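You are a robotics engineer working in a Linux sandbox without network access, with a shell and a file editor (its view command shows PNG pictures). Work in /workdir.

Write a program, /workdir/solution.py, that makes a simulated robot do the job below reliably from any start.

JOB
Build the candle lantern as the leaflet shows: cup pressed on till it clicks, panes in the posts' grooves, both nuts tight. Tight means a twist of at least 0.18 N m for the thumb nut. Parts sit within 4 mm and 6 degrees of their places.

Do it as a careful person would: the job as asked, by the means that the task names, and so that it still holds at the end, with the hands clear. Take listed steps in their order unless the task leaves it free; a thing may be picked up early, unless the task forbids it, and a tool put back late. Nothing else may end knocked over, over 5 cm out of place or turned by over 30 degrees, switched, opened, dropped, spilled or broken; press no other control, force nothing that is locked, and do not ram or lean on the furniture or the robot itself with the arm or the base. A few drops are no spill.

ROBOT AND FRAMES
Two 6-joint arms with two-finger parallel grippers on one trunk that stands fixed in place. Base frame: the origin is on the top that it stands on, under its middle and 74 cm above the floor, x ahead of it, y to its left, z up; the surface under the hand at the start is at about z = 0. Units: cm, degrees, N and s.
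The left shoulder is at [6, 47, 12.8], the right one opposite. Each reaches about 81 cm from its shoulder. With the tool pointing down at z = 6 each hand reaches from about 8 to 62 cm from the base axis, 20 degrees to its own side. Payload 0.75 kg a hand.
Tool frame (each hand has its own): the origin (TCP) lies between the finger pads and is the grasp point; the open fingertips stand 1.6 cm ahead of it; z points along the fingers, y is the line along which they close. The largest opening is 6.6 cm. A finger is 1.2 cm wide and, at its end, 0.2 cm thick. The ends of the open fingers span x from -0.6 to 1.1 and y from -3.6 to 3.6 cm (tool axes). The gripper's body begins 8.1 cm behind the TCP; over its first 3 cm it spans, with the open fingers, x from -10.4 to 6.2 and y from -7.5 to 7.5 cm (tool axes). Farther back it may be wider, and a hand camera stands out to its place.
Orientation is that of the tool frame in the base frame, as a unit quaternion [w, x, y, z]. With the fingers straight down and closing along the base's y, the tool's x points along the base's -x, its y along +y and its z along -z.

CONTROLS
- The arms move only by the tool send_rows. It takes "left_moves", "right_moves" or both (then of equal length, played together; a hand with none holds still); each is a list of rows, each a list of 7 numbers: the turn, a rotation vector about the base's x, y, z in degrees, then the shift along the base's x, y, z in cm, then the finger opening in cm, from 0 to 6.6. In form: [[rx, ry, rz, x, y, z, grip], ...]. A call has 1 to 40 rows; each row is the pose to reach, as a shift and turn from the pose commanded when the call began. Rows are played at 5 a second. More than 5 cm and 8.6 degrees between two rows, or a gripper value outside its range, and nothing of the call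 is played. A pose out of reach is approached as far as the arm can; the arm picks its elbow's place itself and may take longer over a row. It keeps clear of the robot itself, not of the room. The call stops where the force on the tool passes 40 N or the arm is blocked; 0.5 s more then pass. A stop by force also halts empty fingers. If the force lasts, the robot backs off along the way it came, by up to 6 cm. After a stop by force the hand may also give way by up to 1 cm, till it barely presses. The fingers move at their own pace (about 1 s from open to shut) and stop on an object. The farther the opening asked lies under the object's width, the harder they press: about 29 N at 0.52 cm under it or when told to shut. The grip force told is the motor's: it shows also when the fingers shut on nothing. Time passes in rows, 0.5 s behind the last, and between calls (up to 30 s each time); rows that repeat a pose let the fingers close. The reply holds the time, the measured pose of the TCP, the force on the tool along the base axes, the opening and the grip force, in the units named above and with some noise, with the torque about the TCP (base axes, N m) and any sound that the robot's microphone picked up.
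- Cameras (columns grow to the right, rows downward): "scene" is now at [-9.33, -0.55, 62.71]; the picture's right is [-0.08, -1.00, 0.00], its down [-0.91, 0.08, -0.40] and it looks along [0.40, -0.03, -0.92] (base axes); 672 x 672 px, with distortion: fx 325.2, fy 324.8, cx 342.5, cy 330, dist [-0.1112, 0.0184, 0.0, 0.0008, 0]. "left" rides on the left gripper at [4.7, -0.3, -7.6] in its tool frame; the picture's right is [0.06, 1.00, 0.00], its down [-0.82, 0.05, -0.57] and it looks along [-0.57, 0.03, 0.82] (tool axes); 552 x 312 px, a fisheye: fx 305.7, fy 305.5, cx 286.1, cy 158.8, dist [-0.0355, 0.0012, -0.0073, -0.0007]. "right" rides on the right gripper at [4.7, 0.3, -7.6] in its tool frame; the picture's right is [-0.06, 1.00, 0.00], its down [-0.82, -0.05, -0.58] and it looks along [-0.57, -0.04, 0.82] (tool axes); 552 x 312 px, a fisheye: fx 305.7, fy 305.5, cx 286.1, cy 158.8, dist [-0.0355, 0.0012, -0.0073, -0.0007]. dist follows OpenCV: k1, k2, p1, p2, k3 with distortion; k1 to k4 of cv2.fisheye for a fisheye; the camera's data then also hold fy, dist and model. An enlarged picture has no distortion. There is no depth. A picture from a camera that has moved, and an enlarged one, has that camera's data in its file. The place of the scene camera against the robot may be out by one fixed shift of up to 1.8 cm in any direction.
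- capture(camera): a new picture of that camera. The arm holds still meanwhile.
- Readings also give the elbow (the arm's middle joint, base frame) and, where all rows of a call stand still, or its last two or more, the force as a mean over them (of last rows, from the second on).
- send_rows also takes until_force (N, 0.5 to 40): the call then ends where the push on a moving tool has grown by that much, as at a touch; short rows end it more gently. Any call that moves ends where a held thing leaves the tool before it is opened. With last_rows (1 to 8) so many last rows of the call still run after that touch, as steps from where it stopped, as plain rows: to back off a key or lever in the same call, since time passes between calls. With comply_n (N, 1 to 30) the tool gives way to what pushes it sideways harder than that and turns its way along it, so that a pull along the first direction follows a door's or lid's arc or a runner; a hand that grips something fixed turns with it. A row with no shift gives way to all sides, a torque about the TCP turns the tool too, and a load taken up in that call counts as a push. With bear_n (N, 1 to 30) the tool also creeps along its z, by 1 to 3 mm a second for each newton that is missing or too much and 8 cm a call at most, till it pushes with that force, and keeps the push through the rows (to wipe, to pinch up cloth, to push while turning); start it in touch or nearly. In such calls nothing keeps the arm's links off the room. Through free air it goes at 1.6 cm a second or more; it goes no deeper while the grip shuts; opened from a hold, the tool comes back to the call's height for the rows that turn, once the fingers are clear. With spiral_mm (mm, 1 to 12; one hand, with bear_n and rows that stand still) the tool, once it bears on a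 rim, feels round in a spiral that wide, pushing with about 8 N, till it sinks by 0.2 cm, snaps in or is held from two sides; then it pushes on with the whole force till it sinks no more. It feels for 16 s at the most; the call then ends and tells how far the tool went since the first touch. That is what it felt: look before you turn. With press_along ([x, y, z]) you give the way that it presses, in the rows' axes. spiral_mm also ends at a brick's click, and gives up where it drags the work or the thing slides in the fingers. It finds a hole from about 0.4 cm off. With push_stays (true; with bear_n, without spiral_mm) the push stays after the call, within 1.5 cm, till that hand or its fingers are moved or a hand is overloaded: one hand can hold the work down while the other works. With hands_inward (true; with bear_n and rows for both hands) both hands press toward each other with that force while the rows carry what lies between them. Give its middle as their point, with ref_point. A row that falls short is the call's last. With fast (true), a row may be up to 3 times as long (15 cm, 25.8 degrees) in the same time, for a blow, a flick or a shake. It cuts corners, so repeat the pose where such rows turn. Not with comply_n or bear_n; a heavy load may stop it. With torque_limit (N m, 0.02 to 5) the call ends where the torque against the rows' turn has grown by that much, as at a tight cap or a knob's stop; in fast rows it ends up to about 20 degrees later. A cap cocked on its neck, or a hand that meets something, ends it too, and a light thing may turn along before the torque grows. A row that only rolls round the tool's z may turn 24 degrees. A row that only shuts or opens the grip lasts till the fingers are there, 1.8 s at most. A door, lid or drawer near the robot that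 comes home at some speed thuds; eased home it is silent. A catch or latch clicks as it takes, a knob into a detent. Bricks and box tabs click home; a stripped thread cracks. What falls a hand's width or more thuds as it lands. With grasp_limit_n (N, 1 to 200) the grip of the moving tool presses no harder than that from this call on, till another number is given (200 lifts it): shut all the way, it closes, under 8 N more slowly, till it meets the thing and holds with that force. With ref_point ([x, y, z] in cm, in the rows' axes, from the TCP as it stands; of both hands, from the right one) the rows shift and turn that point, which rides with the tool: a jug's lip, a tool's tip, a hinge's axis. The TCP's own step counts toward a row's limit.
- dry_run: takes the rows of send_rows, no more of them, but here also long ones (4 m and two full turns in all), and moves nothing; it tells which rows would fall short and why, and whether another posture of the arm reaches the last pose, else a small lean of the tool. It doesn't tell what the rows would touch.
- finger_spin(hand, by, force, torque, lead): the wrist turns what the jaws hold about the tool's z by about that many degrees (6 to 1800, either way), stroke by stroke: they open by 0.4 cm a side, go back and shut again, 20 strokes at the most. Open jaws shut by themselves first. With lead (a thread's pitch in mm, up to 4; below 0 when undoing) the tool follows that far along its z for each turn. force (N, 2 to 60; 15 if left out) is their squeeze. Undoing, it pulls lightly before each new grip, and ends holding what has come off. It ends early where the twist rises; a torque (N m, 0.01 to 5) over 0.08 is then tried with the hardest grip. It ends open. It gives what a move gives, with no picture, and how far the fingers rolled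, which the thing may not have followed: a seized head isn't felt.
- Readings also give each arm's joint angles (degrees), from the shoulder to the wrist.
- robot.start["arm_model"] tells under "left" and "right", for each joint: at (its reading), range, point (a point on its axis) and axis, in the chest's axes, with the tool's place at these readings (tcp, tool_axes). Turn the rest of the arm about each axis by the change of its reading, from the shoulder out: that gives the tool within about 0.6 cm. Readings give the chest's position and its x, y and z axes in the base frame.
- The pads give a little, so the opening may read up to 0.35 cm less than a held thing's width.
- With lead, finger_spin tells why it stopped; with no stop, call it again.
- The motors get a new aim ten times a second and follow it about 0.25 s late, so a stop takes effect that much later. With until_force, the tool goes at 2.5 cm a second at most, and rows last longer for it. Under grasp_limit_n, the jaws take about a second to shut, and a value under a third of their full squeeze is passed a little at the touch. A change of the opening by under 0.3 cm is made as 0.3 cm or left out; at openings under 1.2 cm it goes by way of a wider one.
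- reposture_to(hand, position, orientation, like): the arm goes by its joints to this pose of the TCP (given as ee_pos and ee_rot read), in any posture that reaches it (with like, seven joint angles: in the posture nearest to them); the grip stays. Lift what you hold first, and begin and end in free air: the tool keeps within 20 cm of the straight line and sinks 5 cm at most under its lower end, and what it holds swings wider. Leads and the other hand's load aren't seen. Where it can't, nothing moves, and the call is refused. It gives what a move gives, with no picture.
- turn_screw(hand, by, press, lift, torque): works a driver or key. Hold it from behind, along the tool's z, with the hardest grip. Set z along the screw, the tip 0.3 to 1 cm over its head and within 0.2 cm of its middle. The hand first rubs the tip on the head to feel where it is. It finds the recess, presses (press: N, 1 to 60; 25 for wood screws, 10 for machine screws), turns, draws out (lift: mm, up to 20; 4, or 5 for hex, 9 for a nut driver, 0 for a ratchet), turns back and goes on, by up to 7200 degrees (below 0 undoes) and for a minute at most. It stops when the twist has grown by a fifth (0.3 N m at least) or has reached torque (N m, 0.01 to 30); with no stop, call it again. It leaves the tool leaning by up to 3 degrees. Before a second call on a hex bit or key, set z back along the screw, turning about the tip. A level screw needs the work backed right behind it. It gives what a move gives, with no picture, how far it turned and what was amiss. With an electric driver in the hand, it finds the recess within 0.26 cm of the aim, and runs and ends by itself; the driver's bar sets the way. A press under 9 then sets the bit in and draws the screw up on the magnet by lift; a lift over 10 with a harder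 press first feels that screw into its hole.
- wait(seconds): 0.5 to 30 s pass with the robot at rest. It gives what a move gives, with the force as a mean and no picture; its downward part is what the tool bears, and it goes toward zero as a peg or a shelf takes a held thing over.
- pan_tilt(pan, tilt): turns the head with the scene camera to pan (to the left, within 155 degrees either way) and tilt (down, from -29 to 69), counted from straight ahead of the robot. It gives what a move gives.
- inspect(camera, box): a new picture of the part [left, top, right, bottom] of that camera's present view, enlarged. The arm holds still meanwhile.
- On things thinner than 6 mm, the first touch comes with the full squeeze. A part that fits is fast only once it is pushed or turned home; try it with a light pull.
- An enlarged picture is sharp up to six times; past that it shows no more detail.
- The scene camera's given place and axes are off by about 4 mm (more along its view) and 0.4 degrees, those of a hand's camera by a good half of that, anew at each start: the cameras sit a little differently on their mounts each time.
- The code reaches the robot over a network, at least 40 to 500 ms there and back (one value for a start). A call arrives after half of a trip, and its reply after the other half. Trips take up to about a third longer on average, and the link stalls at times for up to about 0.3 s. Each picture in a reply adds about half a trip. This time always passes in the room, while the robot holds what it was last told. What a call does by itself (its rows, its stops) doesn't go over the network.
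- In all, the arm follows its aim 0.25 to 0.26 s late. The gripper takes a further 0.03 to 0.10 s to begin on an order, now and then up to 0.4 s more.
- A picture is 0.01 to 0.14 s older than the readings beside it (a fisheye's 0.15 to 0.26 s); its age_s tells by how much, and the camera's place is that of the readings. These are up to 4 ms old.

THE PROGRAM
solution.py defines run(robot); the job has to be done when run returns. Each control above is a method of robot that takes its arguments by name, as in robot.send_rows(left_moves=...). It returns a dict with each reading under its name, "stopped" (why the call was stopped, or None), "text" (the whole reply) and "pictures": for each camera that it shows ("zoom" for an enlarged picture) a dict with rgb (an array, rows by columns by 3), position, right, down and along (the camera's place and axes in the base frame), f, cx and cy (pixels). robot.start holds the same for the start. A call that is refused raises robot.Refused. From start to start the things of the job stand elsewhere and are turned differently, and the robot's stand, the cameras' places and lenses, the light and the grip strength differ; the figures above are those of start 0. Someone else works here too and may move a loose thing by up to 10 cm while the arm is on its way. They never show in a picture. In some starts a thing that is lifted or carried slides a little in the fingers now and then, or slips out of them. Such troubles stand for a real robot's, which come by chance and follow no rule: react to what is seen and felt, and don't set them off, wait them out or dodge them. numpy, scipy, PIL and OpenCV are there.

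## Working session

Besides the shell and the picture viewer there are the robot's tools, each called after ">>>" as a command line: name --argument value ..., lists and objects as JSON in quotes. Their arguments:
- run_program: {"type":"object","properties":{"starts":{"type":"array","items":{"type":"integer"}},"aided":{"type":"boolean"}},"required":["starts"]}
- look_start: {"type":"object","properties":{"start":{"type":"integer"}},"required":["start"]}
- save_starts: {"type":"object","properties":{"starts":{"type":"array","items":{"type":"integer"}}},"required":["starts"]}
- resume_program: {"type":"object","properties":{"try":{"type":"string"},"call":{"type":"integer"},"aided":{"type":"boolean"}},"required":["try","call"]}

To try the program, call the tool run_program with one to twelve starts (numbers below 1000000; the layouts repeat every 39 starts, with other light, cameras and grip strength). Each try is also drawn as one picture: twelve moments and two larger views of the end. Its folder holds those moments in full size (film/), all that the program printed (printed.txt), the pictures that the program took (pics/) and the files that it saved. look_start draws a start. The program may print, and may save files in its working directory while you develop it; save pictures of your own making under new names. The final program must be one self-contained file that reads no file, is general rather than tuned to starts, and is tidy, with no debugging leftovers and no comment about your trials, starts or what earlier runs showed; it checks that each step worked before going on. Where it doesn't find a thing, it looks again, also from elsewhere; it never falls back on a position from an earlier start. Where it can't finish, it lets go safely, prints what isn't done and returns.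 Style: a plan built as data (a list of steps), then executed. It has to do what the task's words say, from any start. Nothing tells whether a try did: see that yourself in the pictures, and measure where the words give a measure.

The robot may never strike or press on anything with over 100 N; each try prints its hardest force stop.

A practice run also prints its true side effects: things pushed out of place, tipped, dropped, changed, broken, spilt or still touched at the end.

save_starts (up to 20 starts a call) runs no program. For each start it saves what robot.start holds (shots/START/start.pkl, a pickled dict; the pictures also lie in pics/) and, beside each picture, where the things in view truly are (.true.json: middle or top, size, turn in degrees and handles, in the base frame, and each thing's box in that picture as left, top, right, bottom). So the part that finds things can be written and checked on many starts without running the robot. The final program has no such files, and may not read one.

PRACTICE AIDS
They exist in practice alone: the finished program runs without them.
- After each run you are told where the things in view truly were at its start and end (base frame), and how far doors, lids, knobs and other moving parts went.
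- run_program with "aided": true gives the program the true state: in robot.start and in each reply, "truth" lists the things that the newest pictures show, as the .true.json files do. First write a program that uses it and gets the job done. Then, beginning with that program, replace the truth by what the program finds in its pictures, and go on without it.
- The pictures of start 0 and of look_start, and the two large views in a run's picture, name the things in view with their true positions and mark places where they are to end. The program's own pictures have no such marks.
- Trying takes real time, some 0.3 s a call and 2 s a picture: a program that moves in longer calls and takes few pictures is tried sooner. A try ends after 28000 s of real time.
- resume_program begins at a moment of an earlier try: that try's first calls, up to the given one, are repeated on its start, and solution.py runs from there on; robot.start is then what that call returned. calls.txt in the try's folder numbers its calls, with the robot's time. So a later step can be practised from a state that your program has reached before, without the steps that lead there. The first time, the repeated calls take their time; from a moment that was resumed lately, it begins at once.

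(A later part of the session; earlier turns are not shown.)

```bash
cd /workdir; cat src/d_view.py src/h_sight.py
```

```text
# ---------------------------------------------------------------- pictures

def camera_pose(picture):
    axes = np.array([picture["right"], picture["down"], picture["along"]], float).T
    return pose(picture["position"], Rotation.from_matrix(axes).as_matrix())


class Lens:
    def __init__(self, picture):
        self.focal = np.array([picture["f"], picture.get("fy", picture["f"])])
        self.centre = np.array([picture["cx"], picture["cy"]])
        self.size = np.array(picture["rgb"].shape[1::-1])
        self.model = picture.get("model")
        self.dist = np.asarray(picture.get("dist", np.zeros(5)), float)

    def project(self, points):
        """Pixels of points given in the camera's frame."""
        plane = points[..., :2] / np.maximum(points[..., 2:], 1e-3)
        k = self.dist
        if self.model == "fisheye":
            radius = np.maximum(length(plane), 1e-9)[..., None]
            a = np.minimum(np.arctan(radius), 1.3)
            plane = plane / radius * a * (1 + k[0] * a**2 + k[1] * a**4 + k[2] * a**6 + k[3] * a**8)
        elif self.model:
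            plane = plane.clip(-3, 3)
            x, y = plane[..., 0], plane[..., 1]
            r2 = x * x + y * y
            gain = 1 + k[0] * r2 + k[1] * r2**2 + k[4] * r2**3
            plane = np.stack([x * gain + 2 * k[2] * x * y + k[3] * (r2 + 2 * x * x),
                              y * gain + 2 * k[3] * x * y + k[2] * (r2 + 2 * y * y)], -1)
        return plane * self.focal + self.centre - PIXEL_CENTRE

    def rays(self, pixels):
        """Directions, in the camera's frame, of pixels."""
        pixels = np.asarray(pixels, float).reshape(-1, 1, 2) + PIXEL_CENTRE
        matrix = np.array([[self.focal[0], 0, self.centre[0]], [0, self.focal[1], self.centre[1]], [0, 0, 1]])
        undo = cv2.fisheye.undistortPoints if self.model == "fisheye" else cv2.undistortPoints
        plane = undo(pixels, matrix, self.dist).reshape(-1, 2)
        return unit(np.c_[plane, np.ones(len(plane))])


PIXEL_CENTRE = 0.5


class View:
    """A picture, and the camera (a Body) that took it."""

    def __init__(self, picture, camera):
        self.rgb, self.lens, self.camera = picture["rgb"], Lens(picture), camera
        light = cv2.GaussianBlur(np.sqrt(self.rgb.astype(np.float32) + 12) * 16, (0, 0), 0.8)
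        self.slopes = [cv2.Sobel(light, cv2.CV_32F, *order, ksize=3) / 8 for order in ((1, 0), (0, 1))]
        self._maps = {}

    def project(self, points):
        return self.lens.project(apply(inv(self.camera.pose), points))

    def inside(self, pixels, margin=3):
        return np.all((pixels > margin) & (pixels < self.lens.size - 1 - margin), -1)

    def on_level(self, pixels, z):
        """Where the pixels' rays meet the level z."""
        eye = self.camera.pose
        rays = self.lens.rays(pixels) @ eye[:3, :3].T
        return eye[:3, 3] + rays * ((z - eye[2, 3]) / np.minimum(rays[:, 2], -1e-3))[:, None]

    def read(self, layer, points):
        """What a layer as large as the picture holds at the points' pixels."""
        pixels = np.rint(self.project(points)).astype(int).clip(0, self.lens.size - 1)
        return layer[pixels[..., 1], pixels[..., 0]]

    def shows(self, points, screens=()):
        shown = self.inside(self.project(points)) & (apply(inv(self.camera.pose), points)[:, 2] > 2)
        shown[shown] = ~self.hidden(points[shown], screens)
        return shown

    def cover(self, bodies):
        """The pixels that the bodies fill."""
        layer = np.zeros(self.rgb.shape[:2], np.uint8)
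        for body in bodies:
            for corners in () if body.shape.clear else body.shape.corners:
                points = apply(inv(self.camera.pose) @ body.pose, corners)
                pixels = self.lens.project(points[points[:, 2] > 0.2 * length(points)])
                if len(pixels) > 2:
                    cv2.fillConvexPoly(layer, cv2.convexHull(np.rint(pixels).astype(np.int32)), 1)
        return cv2.dilate(layer, np.ones((3, 3), np.uint8)) > 0

    def tint(self, name, screens):
        """The pixels of a colour, judged against the grey of the table."""
        table = np.mgrid[4:56:1.5, -42:43:1.5, 0:1].reshape(3, -1).T
        grey = np.median(self.read(self.rgb, table[self.shows(table, screens)]), 0) + 1
        light = cv2.GaussianBlur(self.rgb.astype(np.float32), (0, 0), 0.7) / grey + 0.05
        warm, dark = light[..., 0] > 1.45 * light[..., 2], light.mean(2) < 0.6
        return {"warm": warm, "black": dark & ~warm, "white": light.min(2) > 1.4,
                "grey": (light.max(2) < 1.18 * light.min(2)) & ~dark & (light.min(2) < 1.6),
                "glassy": (light[..., 0] > 1.2 * light[..., 2]) | (light[..., 1] > 1.07 * light[..., 0])}[name]

    def patch(self, layer):
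        """The pixels around the largest patch of a layer."""
        layer = cv2.morphologyEx(layer.astype(np.uint8), cv2.MORPH_OPEN, np.ones((7, 7), np.uint8))
        outlines = cv2.findContours(layer, cv2.RETR_EXTERNAL, cv2.CHAIN_APPROX_NONE)[0]
        return max(outlines, key=cv2.contourArea)[:, 0] if outlines else np.zeros((0, 2))

    def hidden(self, points, bodies):
        hidden = np.zeros(len(points), bool)
        for body in bodies:
            back = inv(body.pose)
            hidden |= body.shape.hides(apply(back, points), apply(back, self.camera.place))
        return hidden

    def samples(self, body, screens, spacing=5.0):
        """Points along the body's visible edges: place and direction (its own frame) and weight."""
        edges, frame = body.shape.edges, body.pose
        eye = apply(inv(frame), self.camera.place)
        facing = [np.sum(unit(eye - edges[:, :3]) * edges[:, k:k + 3], 1) for k in (6, 9)]
        edges = edges[np.where(edges[:, 12] > 0, facing[0] * facing[1] < 0, np.maximum(*facing) > 0.03)]
        span = length(self.project(apply(frame, edges[:, :3])) - self.project(apply(frame, edges[:, 3:6])))
        counts = np.clip(np.rint(span / spacing), 1, 40).astype(int)
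        index = np.repeat(np.arange(len(edges)), counts)
        share = (np.arange(len(index)) - np.repeat(np.cumsum(counts) - counts, counts) + 1.0) / (counts[index] + 1)
        along = (edges[:, 3:6] - edges[:, :3])[index]
        points = edges[index, :3] + along * share[:, None]
        weights = edges[index, 13] * np.minimum(span / counts / spacing, 1.0)[index]
        keep = self.shows(apply(frame, points), {body, *screens})
        return points[keep], unit(along[keep]), weights[keep]

    def normals(self, points, directions):
        """Pixels of edge points, and the direction across the edge there."""
        pixels = self.project(points)
        along = unit(self.project(points + 0.02 * directions) - pixels)
        return pixels, np.stack([-along[..., 1], along[..., 0]], -1)

    def profiles(self, pixels, normals, reach):
        """Strength of edges that run the right way, sampled across each edge point."""
        steps = np.arange(-reach, reach + 1, dtype=np.float32)
        along = np.c_[normals[:, 1], -normals[:, 0]]
        total = [0, 0]
        for side in (-1.5, 0, 1.5):
            grid = ((pixels + side * along)[:, None] + steps[None, :, None] * normals[:, None]).astype(np.float32)
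            total = [t + cv2.remap(s, grid, None, cv2.INTER_LINEAR) / 3 for t, s in zip(total, self.slopes)]
        across, lengthwise = [length(total[0] * n[:, None, :1] + total[1] * n[:, None, 1:]) for n in (normals, along)]
        return np.sqrt(np.maximum(across**2 - lengthwise**2, 0))

    def edge_maps(self, blur):
        """For eight directions, how near each pixel is to an edge of that direction (0 to 1)."""
        if blur not in self._maps:
            maps = []
            for angle in np.arange(8) * np.pi / 8:
                c, s = float(np.cos(angle)), float(np.sin(angle))
                across = (c * self.slopes[0] + s * self.slopes[1])**2
                lengthwise = (c * self.slopes[1] - s * self.slopes[0])**2
                strength = np.sqrt(np.maximum(across.sum(2) - 3 * lengthwise.sum(2), 0))
                strength = strength**2 / (strength**2 + EDGE_LEVEL**2)
                wide = cv2.dilate(strength, np.ones((2 * (blur // 2) + 1,) * 2, np.uint8))
                maps.append(np.pad(cv2.GaussianBlur(wide, (0, 0), 0.3 + blur / 2), 1))
            self._maps[blur] = np.array(maps)
        return self._maps[blur]

    def edge_scores(self, pixels, normals, blur):
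        bins = np.rint(np.arctan2(normals[..., 1], normals[..., 0]) * 8 / np.pi).astype(int) % 8
        cells = (np.rint(pixels) + 1).clip(0, self.lens.size + 1).astype(int)
        return self.edge_maps(blur)[bins, cells[..., 1], cells[..., 0]]


EDGE_LEVEL = 4.0


# ---------------------------------------------------------------- fitting shapes to pictures

class Loose:
    """A body whose pose a fit may change, with how far (cm, degrees) about its pivot it is likely to be out."""

    def __init__(self, body, shift=0.0, turn=0.0, pivot=(0, 0, 0), axes=np.eye(3), doubt=None):
        self.body, self.pivot = body, pose(pivot)
        spread = np.r_[np.ones(3) * shift, np.ones(3) * turn].clip(1e-4)
        self.root = np.kron(np.eye(2), axes) * spread if doubt is None else np.linalg.cholesky(doubt)
        self.first = body.local.copy()

    def frame(self):
        return self.body.pose @ self.pivot

    def step(self, amount):
        self.body.pose = moved(self.frame(), self.root @ amount) @ inv(self.pivot)

    def strain(self):
        """How far it has gone, in units of the likely error."""
        first = self.first if self.body.parent is None else self.body.parent.pose @ self.first
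        return np.linalg.solve(self.root, offset(self.frame(), first @ self.pivot))

    def undo(self):
        self.body.local = self.first.copy()


class Trace:
    """The edge points of one body in one view."""

    def __init__(self, view, body, screens, spacing=5.0):
        self.view, self.body = view, body
        self.points, self.directions, self.weights = view.samples(body, screens, spacing)

    def locate(self):
        frame = self.body.pose
        self.world = apply(frame, self.points)
        self.pixels, self.normals = self.view.normals(self.world, self.directions @ frame[:3, :3].T)

    def flow(self, loose):
        """Pixel motion of each point for each unit of each loose body's error."""
        eye = inv(self.view.camera.pose)
        local = apply(eye, self.world)
        jacobian = np.stack([self.view.lens.project(local + 0.01 * axis) - self.pixels for axis in eye[:3, :3].T], -1)
        blocks = []
        for item in loose:
            sign = int(self.body.rides_on(item.body)) - int(self.view.camera.rides_on(item.body))
            lever = np.radians(np.cross((self.world - item.frame()[:3, 3])[:, None], jacobian))
            blocks.append(sign * 100 * np.concatenate([jacobian, lever], 2) @ item.root)
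        return np.concatenate(blocks, 2)

    def match(self, reach, width):
        """For each point: the distance to the likeliest edge across it, and how clear that edge is."""
        strength = self.view.profiles(self.pixels, self.normals, reach + 1)
        left, mid, right = strength[:, :-2], strength[:, 1:-1], strength[:, 2:]
        places = np.arange(-reach, reach + 1) + (0.5 * (left - right) / np.minimum(left - 2 * mid + right, -1e-6)).clip(-1, 1)
        clear = ((mid >= left) & (mid > right)) * mid**2 / (mid**2 + EDGE_LEVEL**2)
        best = np.argmax(clear * mid**0.3 * np.exp(-0.5 * (places / width)**2), 1)
        rows = np.arange(len(best))
        return places[rows, best], clear[rows, best]


class Fit:
    """Moves loose bodies until their shapes' edges lie on the pictures' edges."""

    def __init__(self, views, bodies, loose, screens=()):
        self.views, self.bodies, self.loose = views, bodies, loose
        self.screens = [*bodies, *screens]
        self.support, self.seen, self.doubt = {}, {}, None

    def traces(self, spacing=5.0):
        traces = [Trace(view, body, self.screens, spacing) for view in self.views for body in self.bodies]
        return [trace for trace in traces if len(trace.points) > 2]

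    def state(self):
        return [item.body.local.copy() for item in self.loose]

    def restore(self, state):
        for item, local in zip(self.loose, state):
            item.body.local = local.copy()

    def step(self, amount):
        for k, item in enumerate(self.loose):
            item.step(amount[6 * k:6 * k + 6])

    def refine(self, widths=(4, 3, 2, 1.5, 1, 1), traces=None):
        traces = self.traces() if traces is None else traces
        size = 6 * len(self.loose)
        for width in widths:
            normal, pull = np.eye(size), -np.concatenate([item.strain() for item in self.loose])
            self.support = dict.fromkeys(self.bodies, 0.0)
            self.seen = dict.fromkeys(self.bodies, 1e-6)
            for trace in traces:
                trace.locate()
                miss, clear = trace.match(int(2 * width + 1), width)
                rows = np.einsum("ni,nij->nj", trace.normals, trace.flow(self.loose))
                weight = trace.weights * clear / (1 + (miss / (0.8 * width))**2)**2 / (1.2 * width)**2
                normal += rows.T @ (rows * weight[:, None])
                pull += rows.T @ (miss * weight)
                self.support[trace.body] += np.sum(trace.weights * clear * np.exp(-0.5 * miss**2))
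                self.seen[trace.body] += trace.weights.sum()
            self.doubt = np.linalg.inv(normal)
            self.step(self.doubt @ pull)
        return self

    def quality(self, *bodies):
        """The share of these bodies' expected edges (or of all) that the pictures bear out."""
        bodies = bodies or self.bodies
        return sum(self.support[body] for body in bodies) / sum(self.seen[body] for body in bodies)

    def search(self, tries=3000, keep=5):
        """Try many poses within the likely error, refine the best few, and stay with the best."""
        traces = self.traces(7.0)
        if not traces:
            return self.refine(traces=traces)
        for trace in traces:
            trace.locate()
        start, size = self.state(), 6 * len(self.loose)
        flows = [trace.flow(self.loose) for trace in traces]
        picks = [np.linspace(0, len(t.points) - 1, min(len(t.points), 120)).astype(int) for t in traces]
        total = sum(trace.weights.sum() for trace in traces)

        def score(amounts, blur):
            result = -0.003 * np.sum(amounts**2, 1)
            for trace, flow, pick in zip(traces, flows, picks):
                pixels = trace.pixels[pick] + (amounts @ flow[pick].reshape(-1, size).T).reshape(len(amounts), -1, 2)
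                hits = trace.view.edge_scores(pixels, trace.normals[pick], blur) @ trace.weights[pick]
                result = result + hits * len(trace.points) / len(pick) / total
            return result

        stacked = np.concatenate([flow.reshape(-1, size) for flow in flows])
        power, ways = np.linalg.eigh(2 * stacked.T @ stacked / len(stacked))
        sway = np.sqrt(power.clip(1e-9))
        random = np.random.default_rng(0)
        amounts = np.vstack([np.zeros(size), 1.2 * random.standard_normal((tries, size))])
        blur = int(np.clip(sway.max() / 5, 2, 8))
        scores = score(amounts, blur)
        seeds = []
        for index in np.argsort(-scores):
            if all(length((amounts[index] - seed) @ ways * sway) > 1.5 * blur for seed in seeds):
                seeds.append(amounts[index])
                if len(seeds) == 3 * keep:
                    break
        seeds = np.array(seeds)
        for stride, blur in ((blur, blur), (blur / 2, blur), (2.5, 2), (1.5, 2), (1.0, 2)):
            jumps = random.standard_normal((len(seeds), 60, size)) * np.minimum(0.5, 0.6 * stride / sway) @ ways.T
            jumps[:, 0] = 0
            trials = seeds[:, None] + jumps
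            scores = score(trials.reshape(-1, size), blur).reshape(len(seeds), -1)
            seeds = trials[np.arange(len(seeds)), scores.argmax(1)]
        results = []
        for seed in seeds[np.argsort(-scores.max(1))[:keep]]:
            self.restore(start)
            self.step(seed)
            self.refine((3, 2, 1.5, 1), traces)
            strain = np.concatenate([item.strain() for item in self.loose])
            results.append((self.quality() - 0.003 * strain @ strain, self.state()))
        self.restore(max(results, key=lambda result: result[0])[1])
        return self.refine((2, 1.5, 1, 1))


# ---------------------------------------------------------------- looking

def on_table(body, shift, turn):
    """A thing that stands flat may be out along the table and about the vertical only."""
    return Loose(body, (shift, shift, 0), (0, 0, 0 if body.kind.round and abs(body.pose[2, 2]) > 0.9 else turn))


def outline_points(bodies):
    return np.vstack([apply(body.pose, body.shape.cloud[::3]) for body in bodies])


class Sight:
    """Takes pictures, and corrects the poses of things, hands and cameras by them."""

    GOOD = 0.5  # the least quality of a fit that is believed

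    def __init__(self, rig, things):
        self.rig, self.things = rig, things
        pictures = rig.robot.start["pictures"]
        self.lenses = {name: Lens(pictures[name]) for name in ("scene", "left", "right")}
        self.head = Body("scene camera", None, camera_pose(pictures["scene"]))
        self.table = None

    def view(self, arm=None, points=None):
        """A picture from an arm's camera, or else the scene camera; enlarged around points where they are given."""
        name, camera = (arm.side, arm.camera) if arm else ("scene", self.head)
        if points is None:
            picture = self.rig.robot.capture(camera=name)["pictures"][name]
        else:
            lens = self.lenses[name]
            pixels = lens.project(apply(inv(camera.pose), points))
            low, high = pixels.min(0), pixels.max(0)
            side = int(np.clip((high - low).max() + 24, lens.size.max() / 6, lens.size.min()))
            corner = np.clip((low + high - side) / 2, 0, lens.size - side).astype(int)
            box = [*corner.tolist(), *(corner + side).tolist()]
            picture = self.rig.robot.inspect(camera=name, box=box)["pictures"]["zoom"]
        if arm:
            arm.stand(arm.linkage.sharpen(arm.joints, camera_pose(picture) @ inv(arm.mount)))
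        return View(picture, camera)

    def turn_head(self, pan, tilt):
        self.rig.note(self.rig.robot.pan_tilt(pan=pan, tilt=tilt))
        self.head.pose = camera_pose(self.rig.robot.capture(camera="scene")["pictures"]["scene"])

    def screens(self):
        return [thing for thing in self.things if thing.name != "mast"]

    def measure(self, arm, views, bodies, loose, least=GOOD, rest=0.0):
        """Fit bodies to the views, with the arm's hand loose too.

        A fit that is poorer than least for the first body, or than rest for the others, changes nothing and gives None.
        """
        if arm:
            loose = [Loose(arm.hand, doubt=arm.linkage.expect(arm.joints)), *loose]
        fit = Fit(views, bodies, loose, self.screens()).search()
        if fit.quality(bodies[0]) < least or fit.quality(*bodies[1:]) < rest:
            for item in loose:
                item.undo()
            return None
        if arm:
            root = loose[0].root
            arm.linkage.learn(arm.joints, arm.hand.pose, root @ fit.doubt[:6, :6] @ root.T)
            arm.stand(arm.joints)
        return fit

    def likeliest(self, views, part, places, loosen):
        """Of some poses that a part may have on its parent, take the one that fits best; gives its quality."""
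        ranked = []
        for part.local in places:
            ranked.append((Fit(views, [part], [loosen()], self.screens()).search(600, 2).quality(), part.local))
        quality, part.local = max(ranked, key=lambda item: item[0])
        return quality

    def find_fingers(self, arm, views):
        """Correct the place of a hand's camera by where it sees the open fingers."""
        fingers = Body("fingers", finger_outline(), parent=arm.hand)
        arm.camera.local = arm.mount
        return Fit(views, [fingers], [Loose(arm.camera, 0.2, 0.25)]).search().quality()

    def find_table(self, view):
        """Note the table's outline, and the leaflet that stands on it."""
        rim = view.on_level(view.patch(view.tint("grey", self.things)), 0)
        self.table = cv2.convexHull(rim[:, :2].astype(np.float32))
        sheet = view.patch(view.tint("white", self.things))
        if len(sheet) > 200:
            left, right = view.on_level([sheet[np.argmax(sheet @ way)] for way in ((-1, 1), (1, 1))], 0)
            yaw = np.degrees(np.arctan2(right[0] - left[0], left[1] - right[1]))
            self.things.append(Body("leaflet", leaflet_shape(), flat(*(left + right)[:2] / 2, yaw)))

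    def over_table(self, place, margin=0.0):
        return cv2.pointPolygonTest(self.table, (float(place[0]), float(place[1])), True) > margin

    def guesses(self, view, kind, lean, count=14):
        """Poses at which a kind of thing, at a lean, fills a patch of its colour that nothing known accounts for."""
        covered, tint = view.cover(self.things), view.tint(kind.tint, self.things)
        free = tint & ~covered
        fill = np.where(covered, 0.3, tint)
        period, stance = 360 if lean % 180 else kind.period, kind.resting(rot(lean * Y))
        yaws = [0] if period == 15 else np.arange(-period / 2, period / 2, 15 if lean else 6)
        cloud = apply(stance, kind.shape.cloud)[:, :2]
        middle, half = (cloud.max(0) + cloud.min(0)) / 2, np.ptp(cloud, axis=0) / 2
        step = np.clip(half.max() / 6, 0.5, 2.0) * (0.5 if kind is STRAP else 1)
        places = np.mgrid[-12:72:step, -70:70:step, 0:1].reshape(3, -1).T
        places = places[view.shows(places) & np.array([self.over_table(place, 2.0) for place in places])]
        rim = oblong(*half + 0.9, 0.8, *middle)
        rim = np.concatenate(np.linspace(rim, np.roll(rim, 1, 0), 6, endpoint=False))
        found = []
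        for yaw in yaws:
            inner, outer = apply(flat(0, 0, yaw) @ stance, kind.shape.filling), apply(flat(0, 0, yaw), rim)
            likely = places[view.read(free, places[:, None] + inner[:6]).sum(1) > 1]
            in_front = 0.1 + ((likely - view.camera.place)[:, :2] @ outer[:, :2].T < 0)
            scores = (view.read(fill, likely[:, None] + inner).mean(1)
                      - np.sum(view.read(free, likely[:, None] + outer) * in_front, 1) / in_front.sum(1))
            found += [(scores[k], *likely[k, :2], yaw) for k in np.argsort(-scores)[:300] if scores[k] > 0.45]
        frames, standing = [], [thing for thing in self.things if isinstance(thing, Part)]
        for score, x, y, yaw in sorted(found, reverse=True):
            frame = flat(x, y, yaw)
            if any(length((x, y) - other[:2, 3]) < 2.2 and abs(wrap(yaw - yaw_of(other), period)) < 15 + lean / 9
                   for _, other in frames):
                continue
            if (all(self.over_table(point) for point in apply(frame, oblong(*half, 0, *middle)))
                    and all(gap(kind.shape, frame @ stance, thing.shape, thing.pose) > -1.0 for thing in standing)):
                frames.append((score, frame))
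                if len(frames) == count:
                    break
        return [(score, frame @ stance) for score, frame in frames]

    def find(self, arm, view, bodies, leans):
        """Look in a view for a part and what rides on it; a small one is made sure of in an enlarged picture."""
        part, before, found = bodies[0], bodies[0].pose, []
        for lean in leans:
            ranked = []
            for score, frame in self.guesses(view, part.kind, lean):
                turns = 0 if lean else round((yaw_of(before) - yaw_of(frame)) / part.kind.period)
                part.pose = frame @ flat(0, 0, turns * part.kind.period)
                quality = Fit([view], bodies, [on_table(part, 0.8, 3 + lean / 15)], self.screens()).search(800, 2).quality()
                if quality > 0.42:
                    log(part.name, lean, round(score, 2), round(quality, 2), part.place[:2], yaw_of(part.pose).round())
                    ranked.append((quality + score / 2, part.pose))
                if quality > 0.8:
                    break
            for _, part.pose in sorted(ranked, key=lambda item: -item[0])[:4 if lean % 180 else 2]:
                if part.kind in LARGE:
                    return True
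                close = self.view(arm, outline_points(bodies))
                quality = Fit([close], bodies, [on_table(part, 0.4, 1.5 + lean / 15)], self.screens()).search().quality()
                log('   close', part.name, lean, round(quality, 2), part.place[:2])
                if quality > self.GOOD:
                    found.append((quality, part.pose))
                if quality > 0.8:
                    break
        part.pose = max(found, key=lambda item: item[0], default=(0, before))[1]
        return bool(found)

    def still_there(self, view, bodies):
        """Whether a view bears out a part where it stood, or hides it."""
        loose = on_table(bodies[0], 0.3, 1.0)
        fit = Fit([view], bodies, [loose], self.screens()).search(500, 2)
        shown = np.mean(view.shows(outline_points(bodies), set(self.screens()) - set(bodies)))
        log('still', bodies[0].name, round(fit.quality(), 2), round(shown, 2), loose.strain()[:2] * 0.3)
        if shown < 0.5 or length(loose.strain()) < 1:
            loose.undo()
        return shown < 0.5 or fit.quality() > 0.45

    def find_head(self, anchors):
        """Correct the scene camera's height and lean by how the large things stand on the table."""
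        views = [self.view(None, outline_points([anchor])) for anchor in anchors]
        for _ in range(3):
            loose = [Loose(self.head, (0, 0, 0.8), (0.5, 0.5, 0)), *[on_table(anchor, 1, 1) for anchor in anchors]]
            fit = Fit(views, anchors, loose, self.screens()).refine((6, 4, 3, 2, 1.5, 1))
        return fit.quality()

    def find_grooves(self, view, post):
        """Of a post's four ways round, take the one whose grooves the picture shows; gives whether that is news."""
        first, shown = post.local, []
        for turn in range(0, 360, 90):
            post.local = first @ flat(0, 0, turn)
            fit = Fit([view], [post], [Loose(post, 0.05, 0.5)], self.screens()).refine((2, 1.5, 1))
            shown.append(fit.support[post] - 0.35 * fit.seen[post])
        post.local = first @ flat(0, 0, 90 * np.argmax(shown))
        log('grooves', np.array(shown), yaw_of(post.pose))
        return np.argmax(shown) > 0
```

```bash
cd /workdir; cat src/j_job.py src/m_plan.py src/g_plan.py
```

```text
# ---------------------------------------------------------------- knowing the table

PARKED = np.array([0.0, -20.0, 80.0, 0.0, 120.0, 0.0])


def bearing_of(arm, place):
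    outward = place - arm.linkage.shoulder
    return np.degrees(np.arctan2(outward[1], outward[0]))


class Workshop:
    """The robot, and what it knows of the table."""

    def __init__(self, robot):
        self.rig = Rig(robot)
        self.left, self.right = self.arms = self.rig.arms
        self.things = [*self.arm_bodies(), *[arm.pedestal for arm in self.arms]]
        self.sight = Sight(self.rig, self.things)
        self.things.append(Body("mast", mast_shape(self.sight.head.place)))
        self.kit = [Part(kind) for kind in LARGE + SMALL]
        self.kit += [Part(*item, rack) for rack in self.kit for item in rack.kind.stock]
        self.deck, self.base, self.post_rack, self.pane_rack = self.kit[:4]

    def parts(self, *kinds):
        """The parts whose places are known."""
        return [part for part in self.kit if part in self.things and (part.kind in kinds or not kinds)]

    def missing(self, *kinds):
        return [part for part in self.kit
                if part not in self.things and part.parent is None and (part.kind in kinds or not kinds)]

    def family(self, part):
        return [part, *[other for other in self.kit if other is not part and other.rides_on(part)]]

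    def forget(self, part):
        self.things[:] = [thing for thing in self.things if not thing.rides_on(part)]

    def arm_bodies(self):
        return [body for arm in self.arms for body in (arm.hand, *arm.limbs)]

    def other(self, arm):
        return self.right if arm is self.left else self.left

    def glazier(self):
        """The arm by the pane rack, which also does most of the steps after the panes."""
        return min(self.arms, key=lambda arm: length(self.pane_rack.place - arm.linkage.shoulder))

    def space(self, arm, without=(), also=(), **options):
        return Space(arm, [thing for thing in (*self.things, *also) if thing not in without], **options)

    def go(self, arm, joints, stride=3.5):
        if joints is None:
            raise Trouble(f"the {arm.side} hand does not reach")
        self.rig.travel({arm: self.space(arm).route(joints)}, stride)

    def park(self, *arms):
        for arm in arms or self.arms:
            if np.abs(arm.joints - PARKED).max() > 4:
                self.go(arm, PARKED)

    def wake(self):
        """Take the hands up and aside, learn where their cameras sit, and turn the head to the table."""
        paths = {}
        for arm in self.arms:
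            foot, outward = arm.linkage.shoulder * [1, 1, 0], (arm.hand.place - arm.linkage.shoulder) * [1, 1, 0]
            raised = arm.linkage.solve(pose(foot + outward * min(1, 41 / length(outward)) + 31 * Z, arm.hand.pose[:3, :3]))
            paths[arm] = [arm.joints if raised is None else raised, PARKED]
        self.rig.travel(paths, 3.0)
        for arm in self.arms:
            self.sight.find_fingers(arm, [View(self.rig.robot.start["pictures"][arm.side], arm.camera),
                                          self.sight.view(arm)])
        self.sight.turn_head(0, 62)

    def survey(self):
        view = self.sight.view()
        if self.sight.table is None:
            self.sight.find_table(view)
        self.look_for(None, view, *LARGE)
        if self.sight.find_head(self.parts(*LARGE)) < self.sight.GOOD:
            raise Trouble("the large parts are not where they seemed")
        self.look_for(None, view)
        posts = self.parts(CORNER_POST)
        view = self.sight.view(None, outline_points(posts or [self.base]))
        for post in posts:
            self.sight.find_grooves(view, post)

    def look_for(self, arm, view, *kinds):
        for part in self.missing(*kinds):
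            if self.sight.find(arm, view, self.family(part), part.kind.leans if part.home else (0,)):
                self.things += self.family(part)

    def look_round(self):
        """Check that the things stand where they stood, and look for those that do not."""
        view = self.sight.view()
        for part in self.parts():
            if part.parent is None and not self.sight.still_there(view, self.family(part)):
                self.forget(part)
        self.look_for(None, view)

    def search(self, *kinds):
        """Look for missing parts: with the head, then with each hand's camera from above."""
        if self.missing(*kinds):
            self.park()
            self.look_round()
        for x, y in ((50, -20), (30, -42), (50, -42), (20, -14), (50, 28), (48, 6), (22, 22)):
            if self.missing(*kinds):
                arm = self.left if y > 0 else self.right
                self.park(self.other(arm))
                for joints in self.viewpoints(arm, np.array([x, y, 0.0]), [0], (-15, 0, 15, 30)):
                    self.go(arm, joints)
                    self.look_for(arm, self.sight.view(arm))

    def viewpoints(self, arm, target, rolls, tilts=(10, 25, 40, 55)):
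        """Postures from which the arm's camera looks at a point, one for each roll of the tool."""
        space, bearing = self.space(arm), bearing_of(arm, target)
        for roll in rolls:
            for tilt, distance in product(tilts, (32, 36, 40)):
                axes = hand_down(bearing, tilt) @ rot(roll * Z)
                place = target - axes @ (distance * np.array([-0.45, 0, 0.89]) + arm.mount[:3, 3])
                joints = arm.linkage.solve(pose(place, axes))
                if place[2] > 16 and space.clearance(joints) >= FAR - 0.5:
                    yield joints
                    break

    def calibrate(self):
        """Learn the errors of both arms by looking, from several sides, at large things whose poses are known."""
        for arm in self.arms:
            self.park(self.other(arm))
            anchors = sorted(self.parts(BASE, TOP_FRAME, PANE_RACK), key=lambda part: (
                part is not self.base, length(part.place - arm.linkage.shoulder)))
            looks = 0
            for anchor, rolls in zip(anchors, ((0, -80, 80, 160), (0, 90))):
                for joints in self.viewpoints(arm, anchor.place + 3 * Z, rolls):
                    self.go(arm, joints)
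                    looks += bool(self.sight.measure(arm, [self.sight.view(arm)], [anchor], [on_table(anchor, 0.05, 0.1)]))
            if looks < 4:
                raise Trouble(f"the {arm.side} camera does not see the parts where the head saw them")
        shift = np.mean([arm.linkage.errors[10:13] for arm in self.arms], 0) * [1, 1, 0]
        for body in (self.sight.head, *[thing for thing in self.things if thing.name == "leaflet"], *self.kit):
            if body.parent is None:
                body.pose = shifted(body.pose, -shift)
        for arm in self.arms:
            arm.linkage.errors[10:13] -= shift
            arm.stand(arm.joints)


# ---------------------------------------------------------------- the plan

def make_plan():
    """The steps, each a name, a method of the builder and its arguments, in the leaflet's order."""
    top, deck = BOARD + POST, BOARD + POST + FRAME
    cup = Seat("cup", CUP, flat(0, 0, 0, BOARD), [0.7])
    candle = Seat("candle", CANDLE, flat(0, 0, 0, BOARD + 1.4), [2.0])
    posts = [Seat(f"post {k + 1}", CORNER_POST, flat(a * SOCKET, b * SOCKET, 180 + 90 * k, BOARD), [TENON])
             for k, (a, b) in enumerate(CORNERS)]
    panes = [Seat(f"pane {k + 1}", GLASS, flat(0, 0, 90 * k) @ flat(0, SOCKET, 0, BOARD), [POST + TENON, POST],
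                  [(posts[k], (0.7, 0, POST)), (posts[(k + 1) % 4], (0, 0.7, POST))]) for k in range(4)]
    frame = Seat("top frame", TOP_FRAME, flat(0, 0, 0, top), [ROD_TOP - top, TENON])
    hood = Seat("hood", HOOD, flat(0, 0, 0, deck - 0.8), [0.8], [(frame, 3 * X), (frame, -3 * X)])
    strap = Seat("strap", STRAP, flat(0, 0, 0, deck), [ROD_TOP - deck])
    nuts = [Seat(f"nut {k + 1}", NUT, flat(x, 0, 0, deck + FOOT), [ROD_TOP - deck - FOOT], thread=1.0)
            for k, x in enumerate((ROD, -ROD))]
    lower, upper = [cup, candle, *posts], [*panes, frame, hood, strap, *nuts]
    return [
        ("clear the view", Builder.wake),
        ("find the parts", Builder.survey),
        ("learn the arms' errors", Builder.calibrate),
        ("find the hidden parts", Builder.search),
        ("press the cup on", Builder.install, [cup], lower),
        ("put the candle in", Builder.install, [candle], lower),
        ("make room round the base", Builder.make_room),
        *[(f"put post {k + 1} in", Builder.install, posts, lower) for k in range(4)],
        *[(f"slide pane {k + 1} in", Builder.install, panes, upper) for k in range(4)],
        ("put the top frame on", Builder.install, [frame], upper),
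        ("put the hood in", Builder.install, [hood], upper),
        ("put the strap on", Builder.install, [strap], upper),
        *[(f"set nut {k + 1} on its rod", Builder.install, nuts, upper) for k in range(2)],
        # A nut tightened alone would lever the frame off the posts, so both are run down first.
        *[(f"run nut {k + 1} down", Builder.run_down, nuts[k]) for k in range(2)],
        ("tighten the nuts", Builder.tighten, nuts[::-1]),
        ("check the lantern", Builder.finish, lower + upper),
    ]


def carry_out(builder, step, tries=7):
    """Do a step, regrouping after each trouble; gives whether it is done."""
    name, action, *arguments = step
    for attempt in range(tries):
        try:
            if attempt:
                builder.regroup(afresh=attempt % 3 == 0)
            action(builder, *arguments)
            return True
        except (Trouble, builder.rig.robot.Refused) as trouble:
            print(f"{name}: {trouble}")
    return False


def run(robot):
    builder, plan = Builder(robot), make_plan()
    for number, step in enumerate(plan):
        if not carry_out(builder, step):
            carry_out(builder, ("let go", Builder.give_up), 2)
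            print("not done:", "; ".join(name for name, *_ in plan[number:]))
            return
    print("the lantern is built")


# ---------------------------------------------------------------- free space

def box_around(shape, frame):
    middle, half = shape.bounds
    return np.r_[apply(frame, middle), np.abs(frame[:3, :3]) @ half]


class Space:
    """Where one arm may go among the things as they stand, with a load that may slide down by sag."""

    def __init__(self, arm, things, opening=None, sag=0.0):
        self.arm, self.linkage = arm, arm.linkage
        riding = [thing for thing in things if thing is arm.held]
        self.load = [(thing.shape, thing.local @ pose(-drop * Z)) for thing in riding for drop in {0.0, sag}]
        self.hand = arm.hand.shape if opening is None else hand_shape(round(opening, 1))
        self.fixed = [(thing.shape, thing.pose) for thing in things if thing not in (*riding, arm.hand, *arm.limbs)]
        self.boxes = np.array([box_around(*item) for item in self.fixed])
        self.own = np.array([thing is arm.pedestal for thing in things if thing not in (*riding, arm.hand, *arm.limbs)])

    def distance(self, shape, frame, skip=False):
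        box = box_around(shape, frame)
        near = np.all(np.abs(self.boxes[:, :3] - box[:3]) < self.boxes[:, 3:] + box[3:] + FAR, 1) & ~np.array(skip)
        return min([FAR] + [gap(shape, frame, *self.fixed[k]) for k in np.flatnonzero(near)])

    def clearance(self, joints, table=True):
        """How near the arm and its load come to anything, up to FAR."""
        if joints is None:
            return -FAR
        tool = self.linkage.real(joints)
        moving = [(self.hand, tool), *[(shape, tool @ local) for shape, local in self.load]]
        result = min(self.distance(shape, frame) for shape, frame in moving)
        for limb, frame in zip(self.arm.limbs, self.linkage.limb_poses(joints)):
            result = min(result, self.distance(limb.shape, frame, self.own) - 0.5)
        if table:
            result = min(result, *[apply(frame, shape.cloud)[:, 2].min() for shape, frame in moving])
        return result

    def open_between(self, start, end, margin):
        count = self.linkage.rows_for(start, end, 1.6)
        shares = np.arange(1, count + 1) / (count + 1)
        order = np.argsort(np.arange(count) * 0.618 % 1)
        return all(self.clearance(start + (end - start) * share) >= margin for share in shares[order])

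    def column(self, joints, way):
        """A posture and those beyond it along a way, as far as the arm can go without coming nearer to things."""
        nodes, tool, room = [joints], self.linkage.real(joints), self.clearance(joints)
        least = min(room, 1.0) - (1.0 if room < 0 and way is Z else 0.15)
        for rise in (1.5, 3, 5, 7.5, 10, 13, 16, 20) if way is Z else (1.5, 3, 5):
            above = self.linkage.solve(shifted(tool, rise * way))
            if (tool[2, 3] + rise * way[2] > 38 or self.clearance(above) < least or abs(above[5] - joints[5]) > 45
                    or not self.open_between(nodes[-1], above, least)):
                break
            nodes.append(above)
        return nodes

    def way_out(self, joints):
        """Postures that lead into the open: straight up or, where the arm cannot rise, aslant."""
        upward = self.column(joints, Z)
        if self.clearance(upward[-1]) > 0.6 or self.clearance(joints) < -0.2:
            return upward
        ways = [unit(rot(heading * Z) @ X + slope * Z) for slope in (1, 0.1) for heading in range(0, 360, 30)]
        return max([upward, *(self.column(joints, way) for way in ways)], key=lambda nodes: self.clearance(nodes[-1]))

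    def span(self, path):
        places = [np.r_[self.linkage.told(joints)[:3, 3], joints[3:] / 8] for joints in path]
        return length(np.diff(places, axis=0)).sum()

    def stopover(self, start, target, random):
        """A posture near start, rather toward target, with the fingers pointing much the same way; or None."""
        joints = start + (target - start) * random.choice([0, random.random()])
        step = random.normal((0, -4, 0, 0, 0, 0), (10, 10, 14, 0, 7, 20)) * random.choice([0.4, 1.0])
        joints = joints + step - step[1:3].sum() * np.eye(6)[4]
        tools = [self.linkage.told(posture) for posture in (joints, start, target)]
        places, leans = np.abs([tool[:3, 3] for tool in tools]), [180 - lean_of(tool) for tool in tools]
        if (self.linkage.allowed(joints) and self.linkage.joints_told(tools[0], self.linkage.STRETCH) is not None
                and np.all(places[0] < np.max([*places[1:], (50, 48, 38)], 0)) and leans[0] < max(20, *leans[1:])):
            return joints
        return None

    def route(self, goal):
        """Postures that lead from where the arm is to the goal posture, as clear of everything as may be."""
        random, ends = np.random.default_rng(0), (self.arm.joints, goal)
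        columns = [self.way_out(joints) for joints in ends]
        for margin, tries in ((2.3, 120), (1.7, 250), (1.1, 500), (0.5, 700)):
            trees = [[column[:k + 1] for k, joints in enumerate(column) if self.clearance(joints) > margin]
                     for column in columns]
            pairs = sorted(product(*trees), key=lambda pair: self.span(pair[0] + pair[1][::-1]))
            for attempt in range(tries if pairs else 0):
                for there, back in pairs:
                    if self.open_between(there[-1], back[-1], margin):
                        return self.straighten(there + back[::-1], margin)
                side, pairs = attempt % 2, []
                branch = trees[side][random.integers(len(trees[side]))]
                joints = self.stopover(branch[-1], ends[1 - side], random)
                if self.clearance(joints) > margin and self.open_between(branch[-1], joints, margin):
                    trees[side].append(branch + [joints])
                    nearest = sorted(trees[1 - side], key=lambda other: length((other[-1] - joints)[:3]))[:3]
                    pairs = [(trees[side][-1], other)[::1 - 2 * side] for other in nearest]
        raise Trouble(f"the {self.arm.side} arm has no free way")

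    def straighten(self, path, margin):
        """Leave out the postures that a path can do without, and its start."""
        roomy, kept = [self.clearance(joints) > margin for joints in path], [0]
        while kept[-1] < len(path) - 1:
            at = kept[-1]
            kept.append(next(k for k in range(len(path) - 1, at, -1) if k == at + 1 or (
                roomy[at] and roomy[k] and self.open_between(path[at], path[k], margin))))
        return [path[k] for k in kept[1:]]
```

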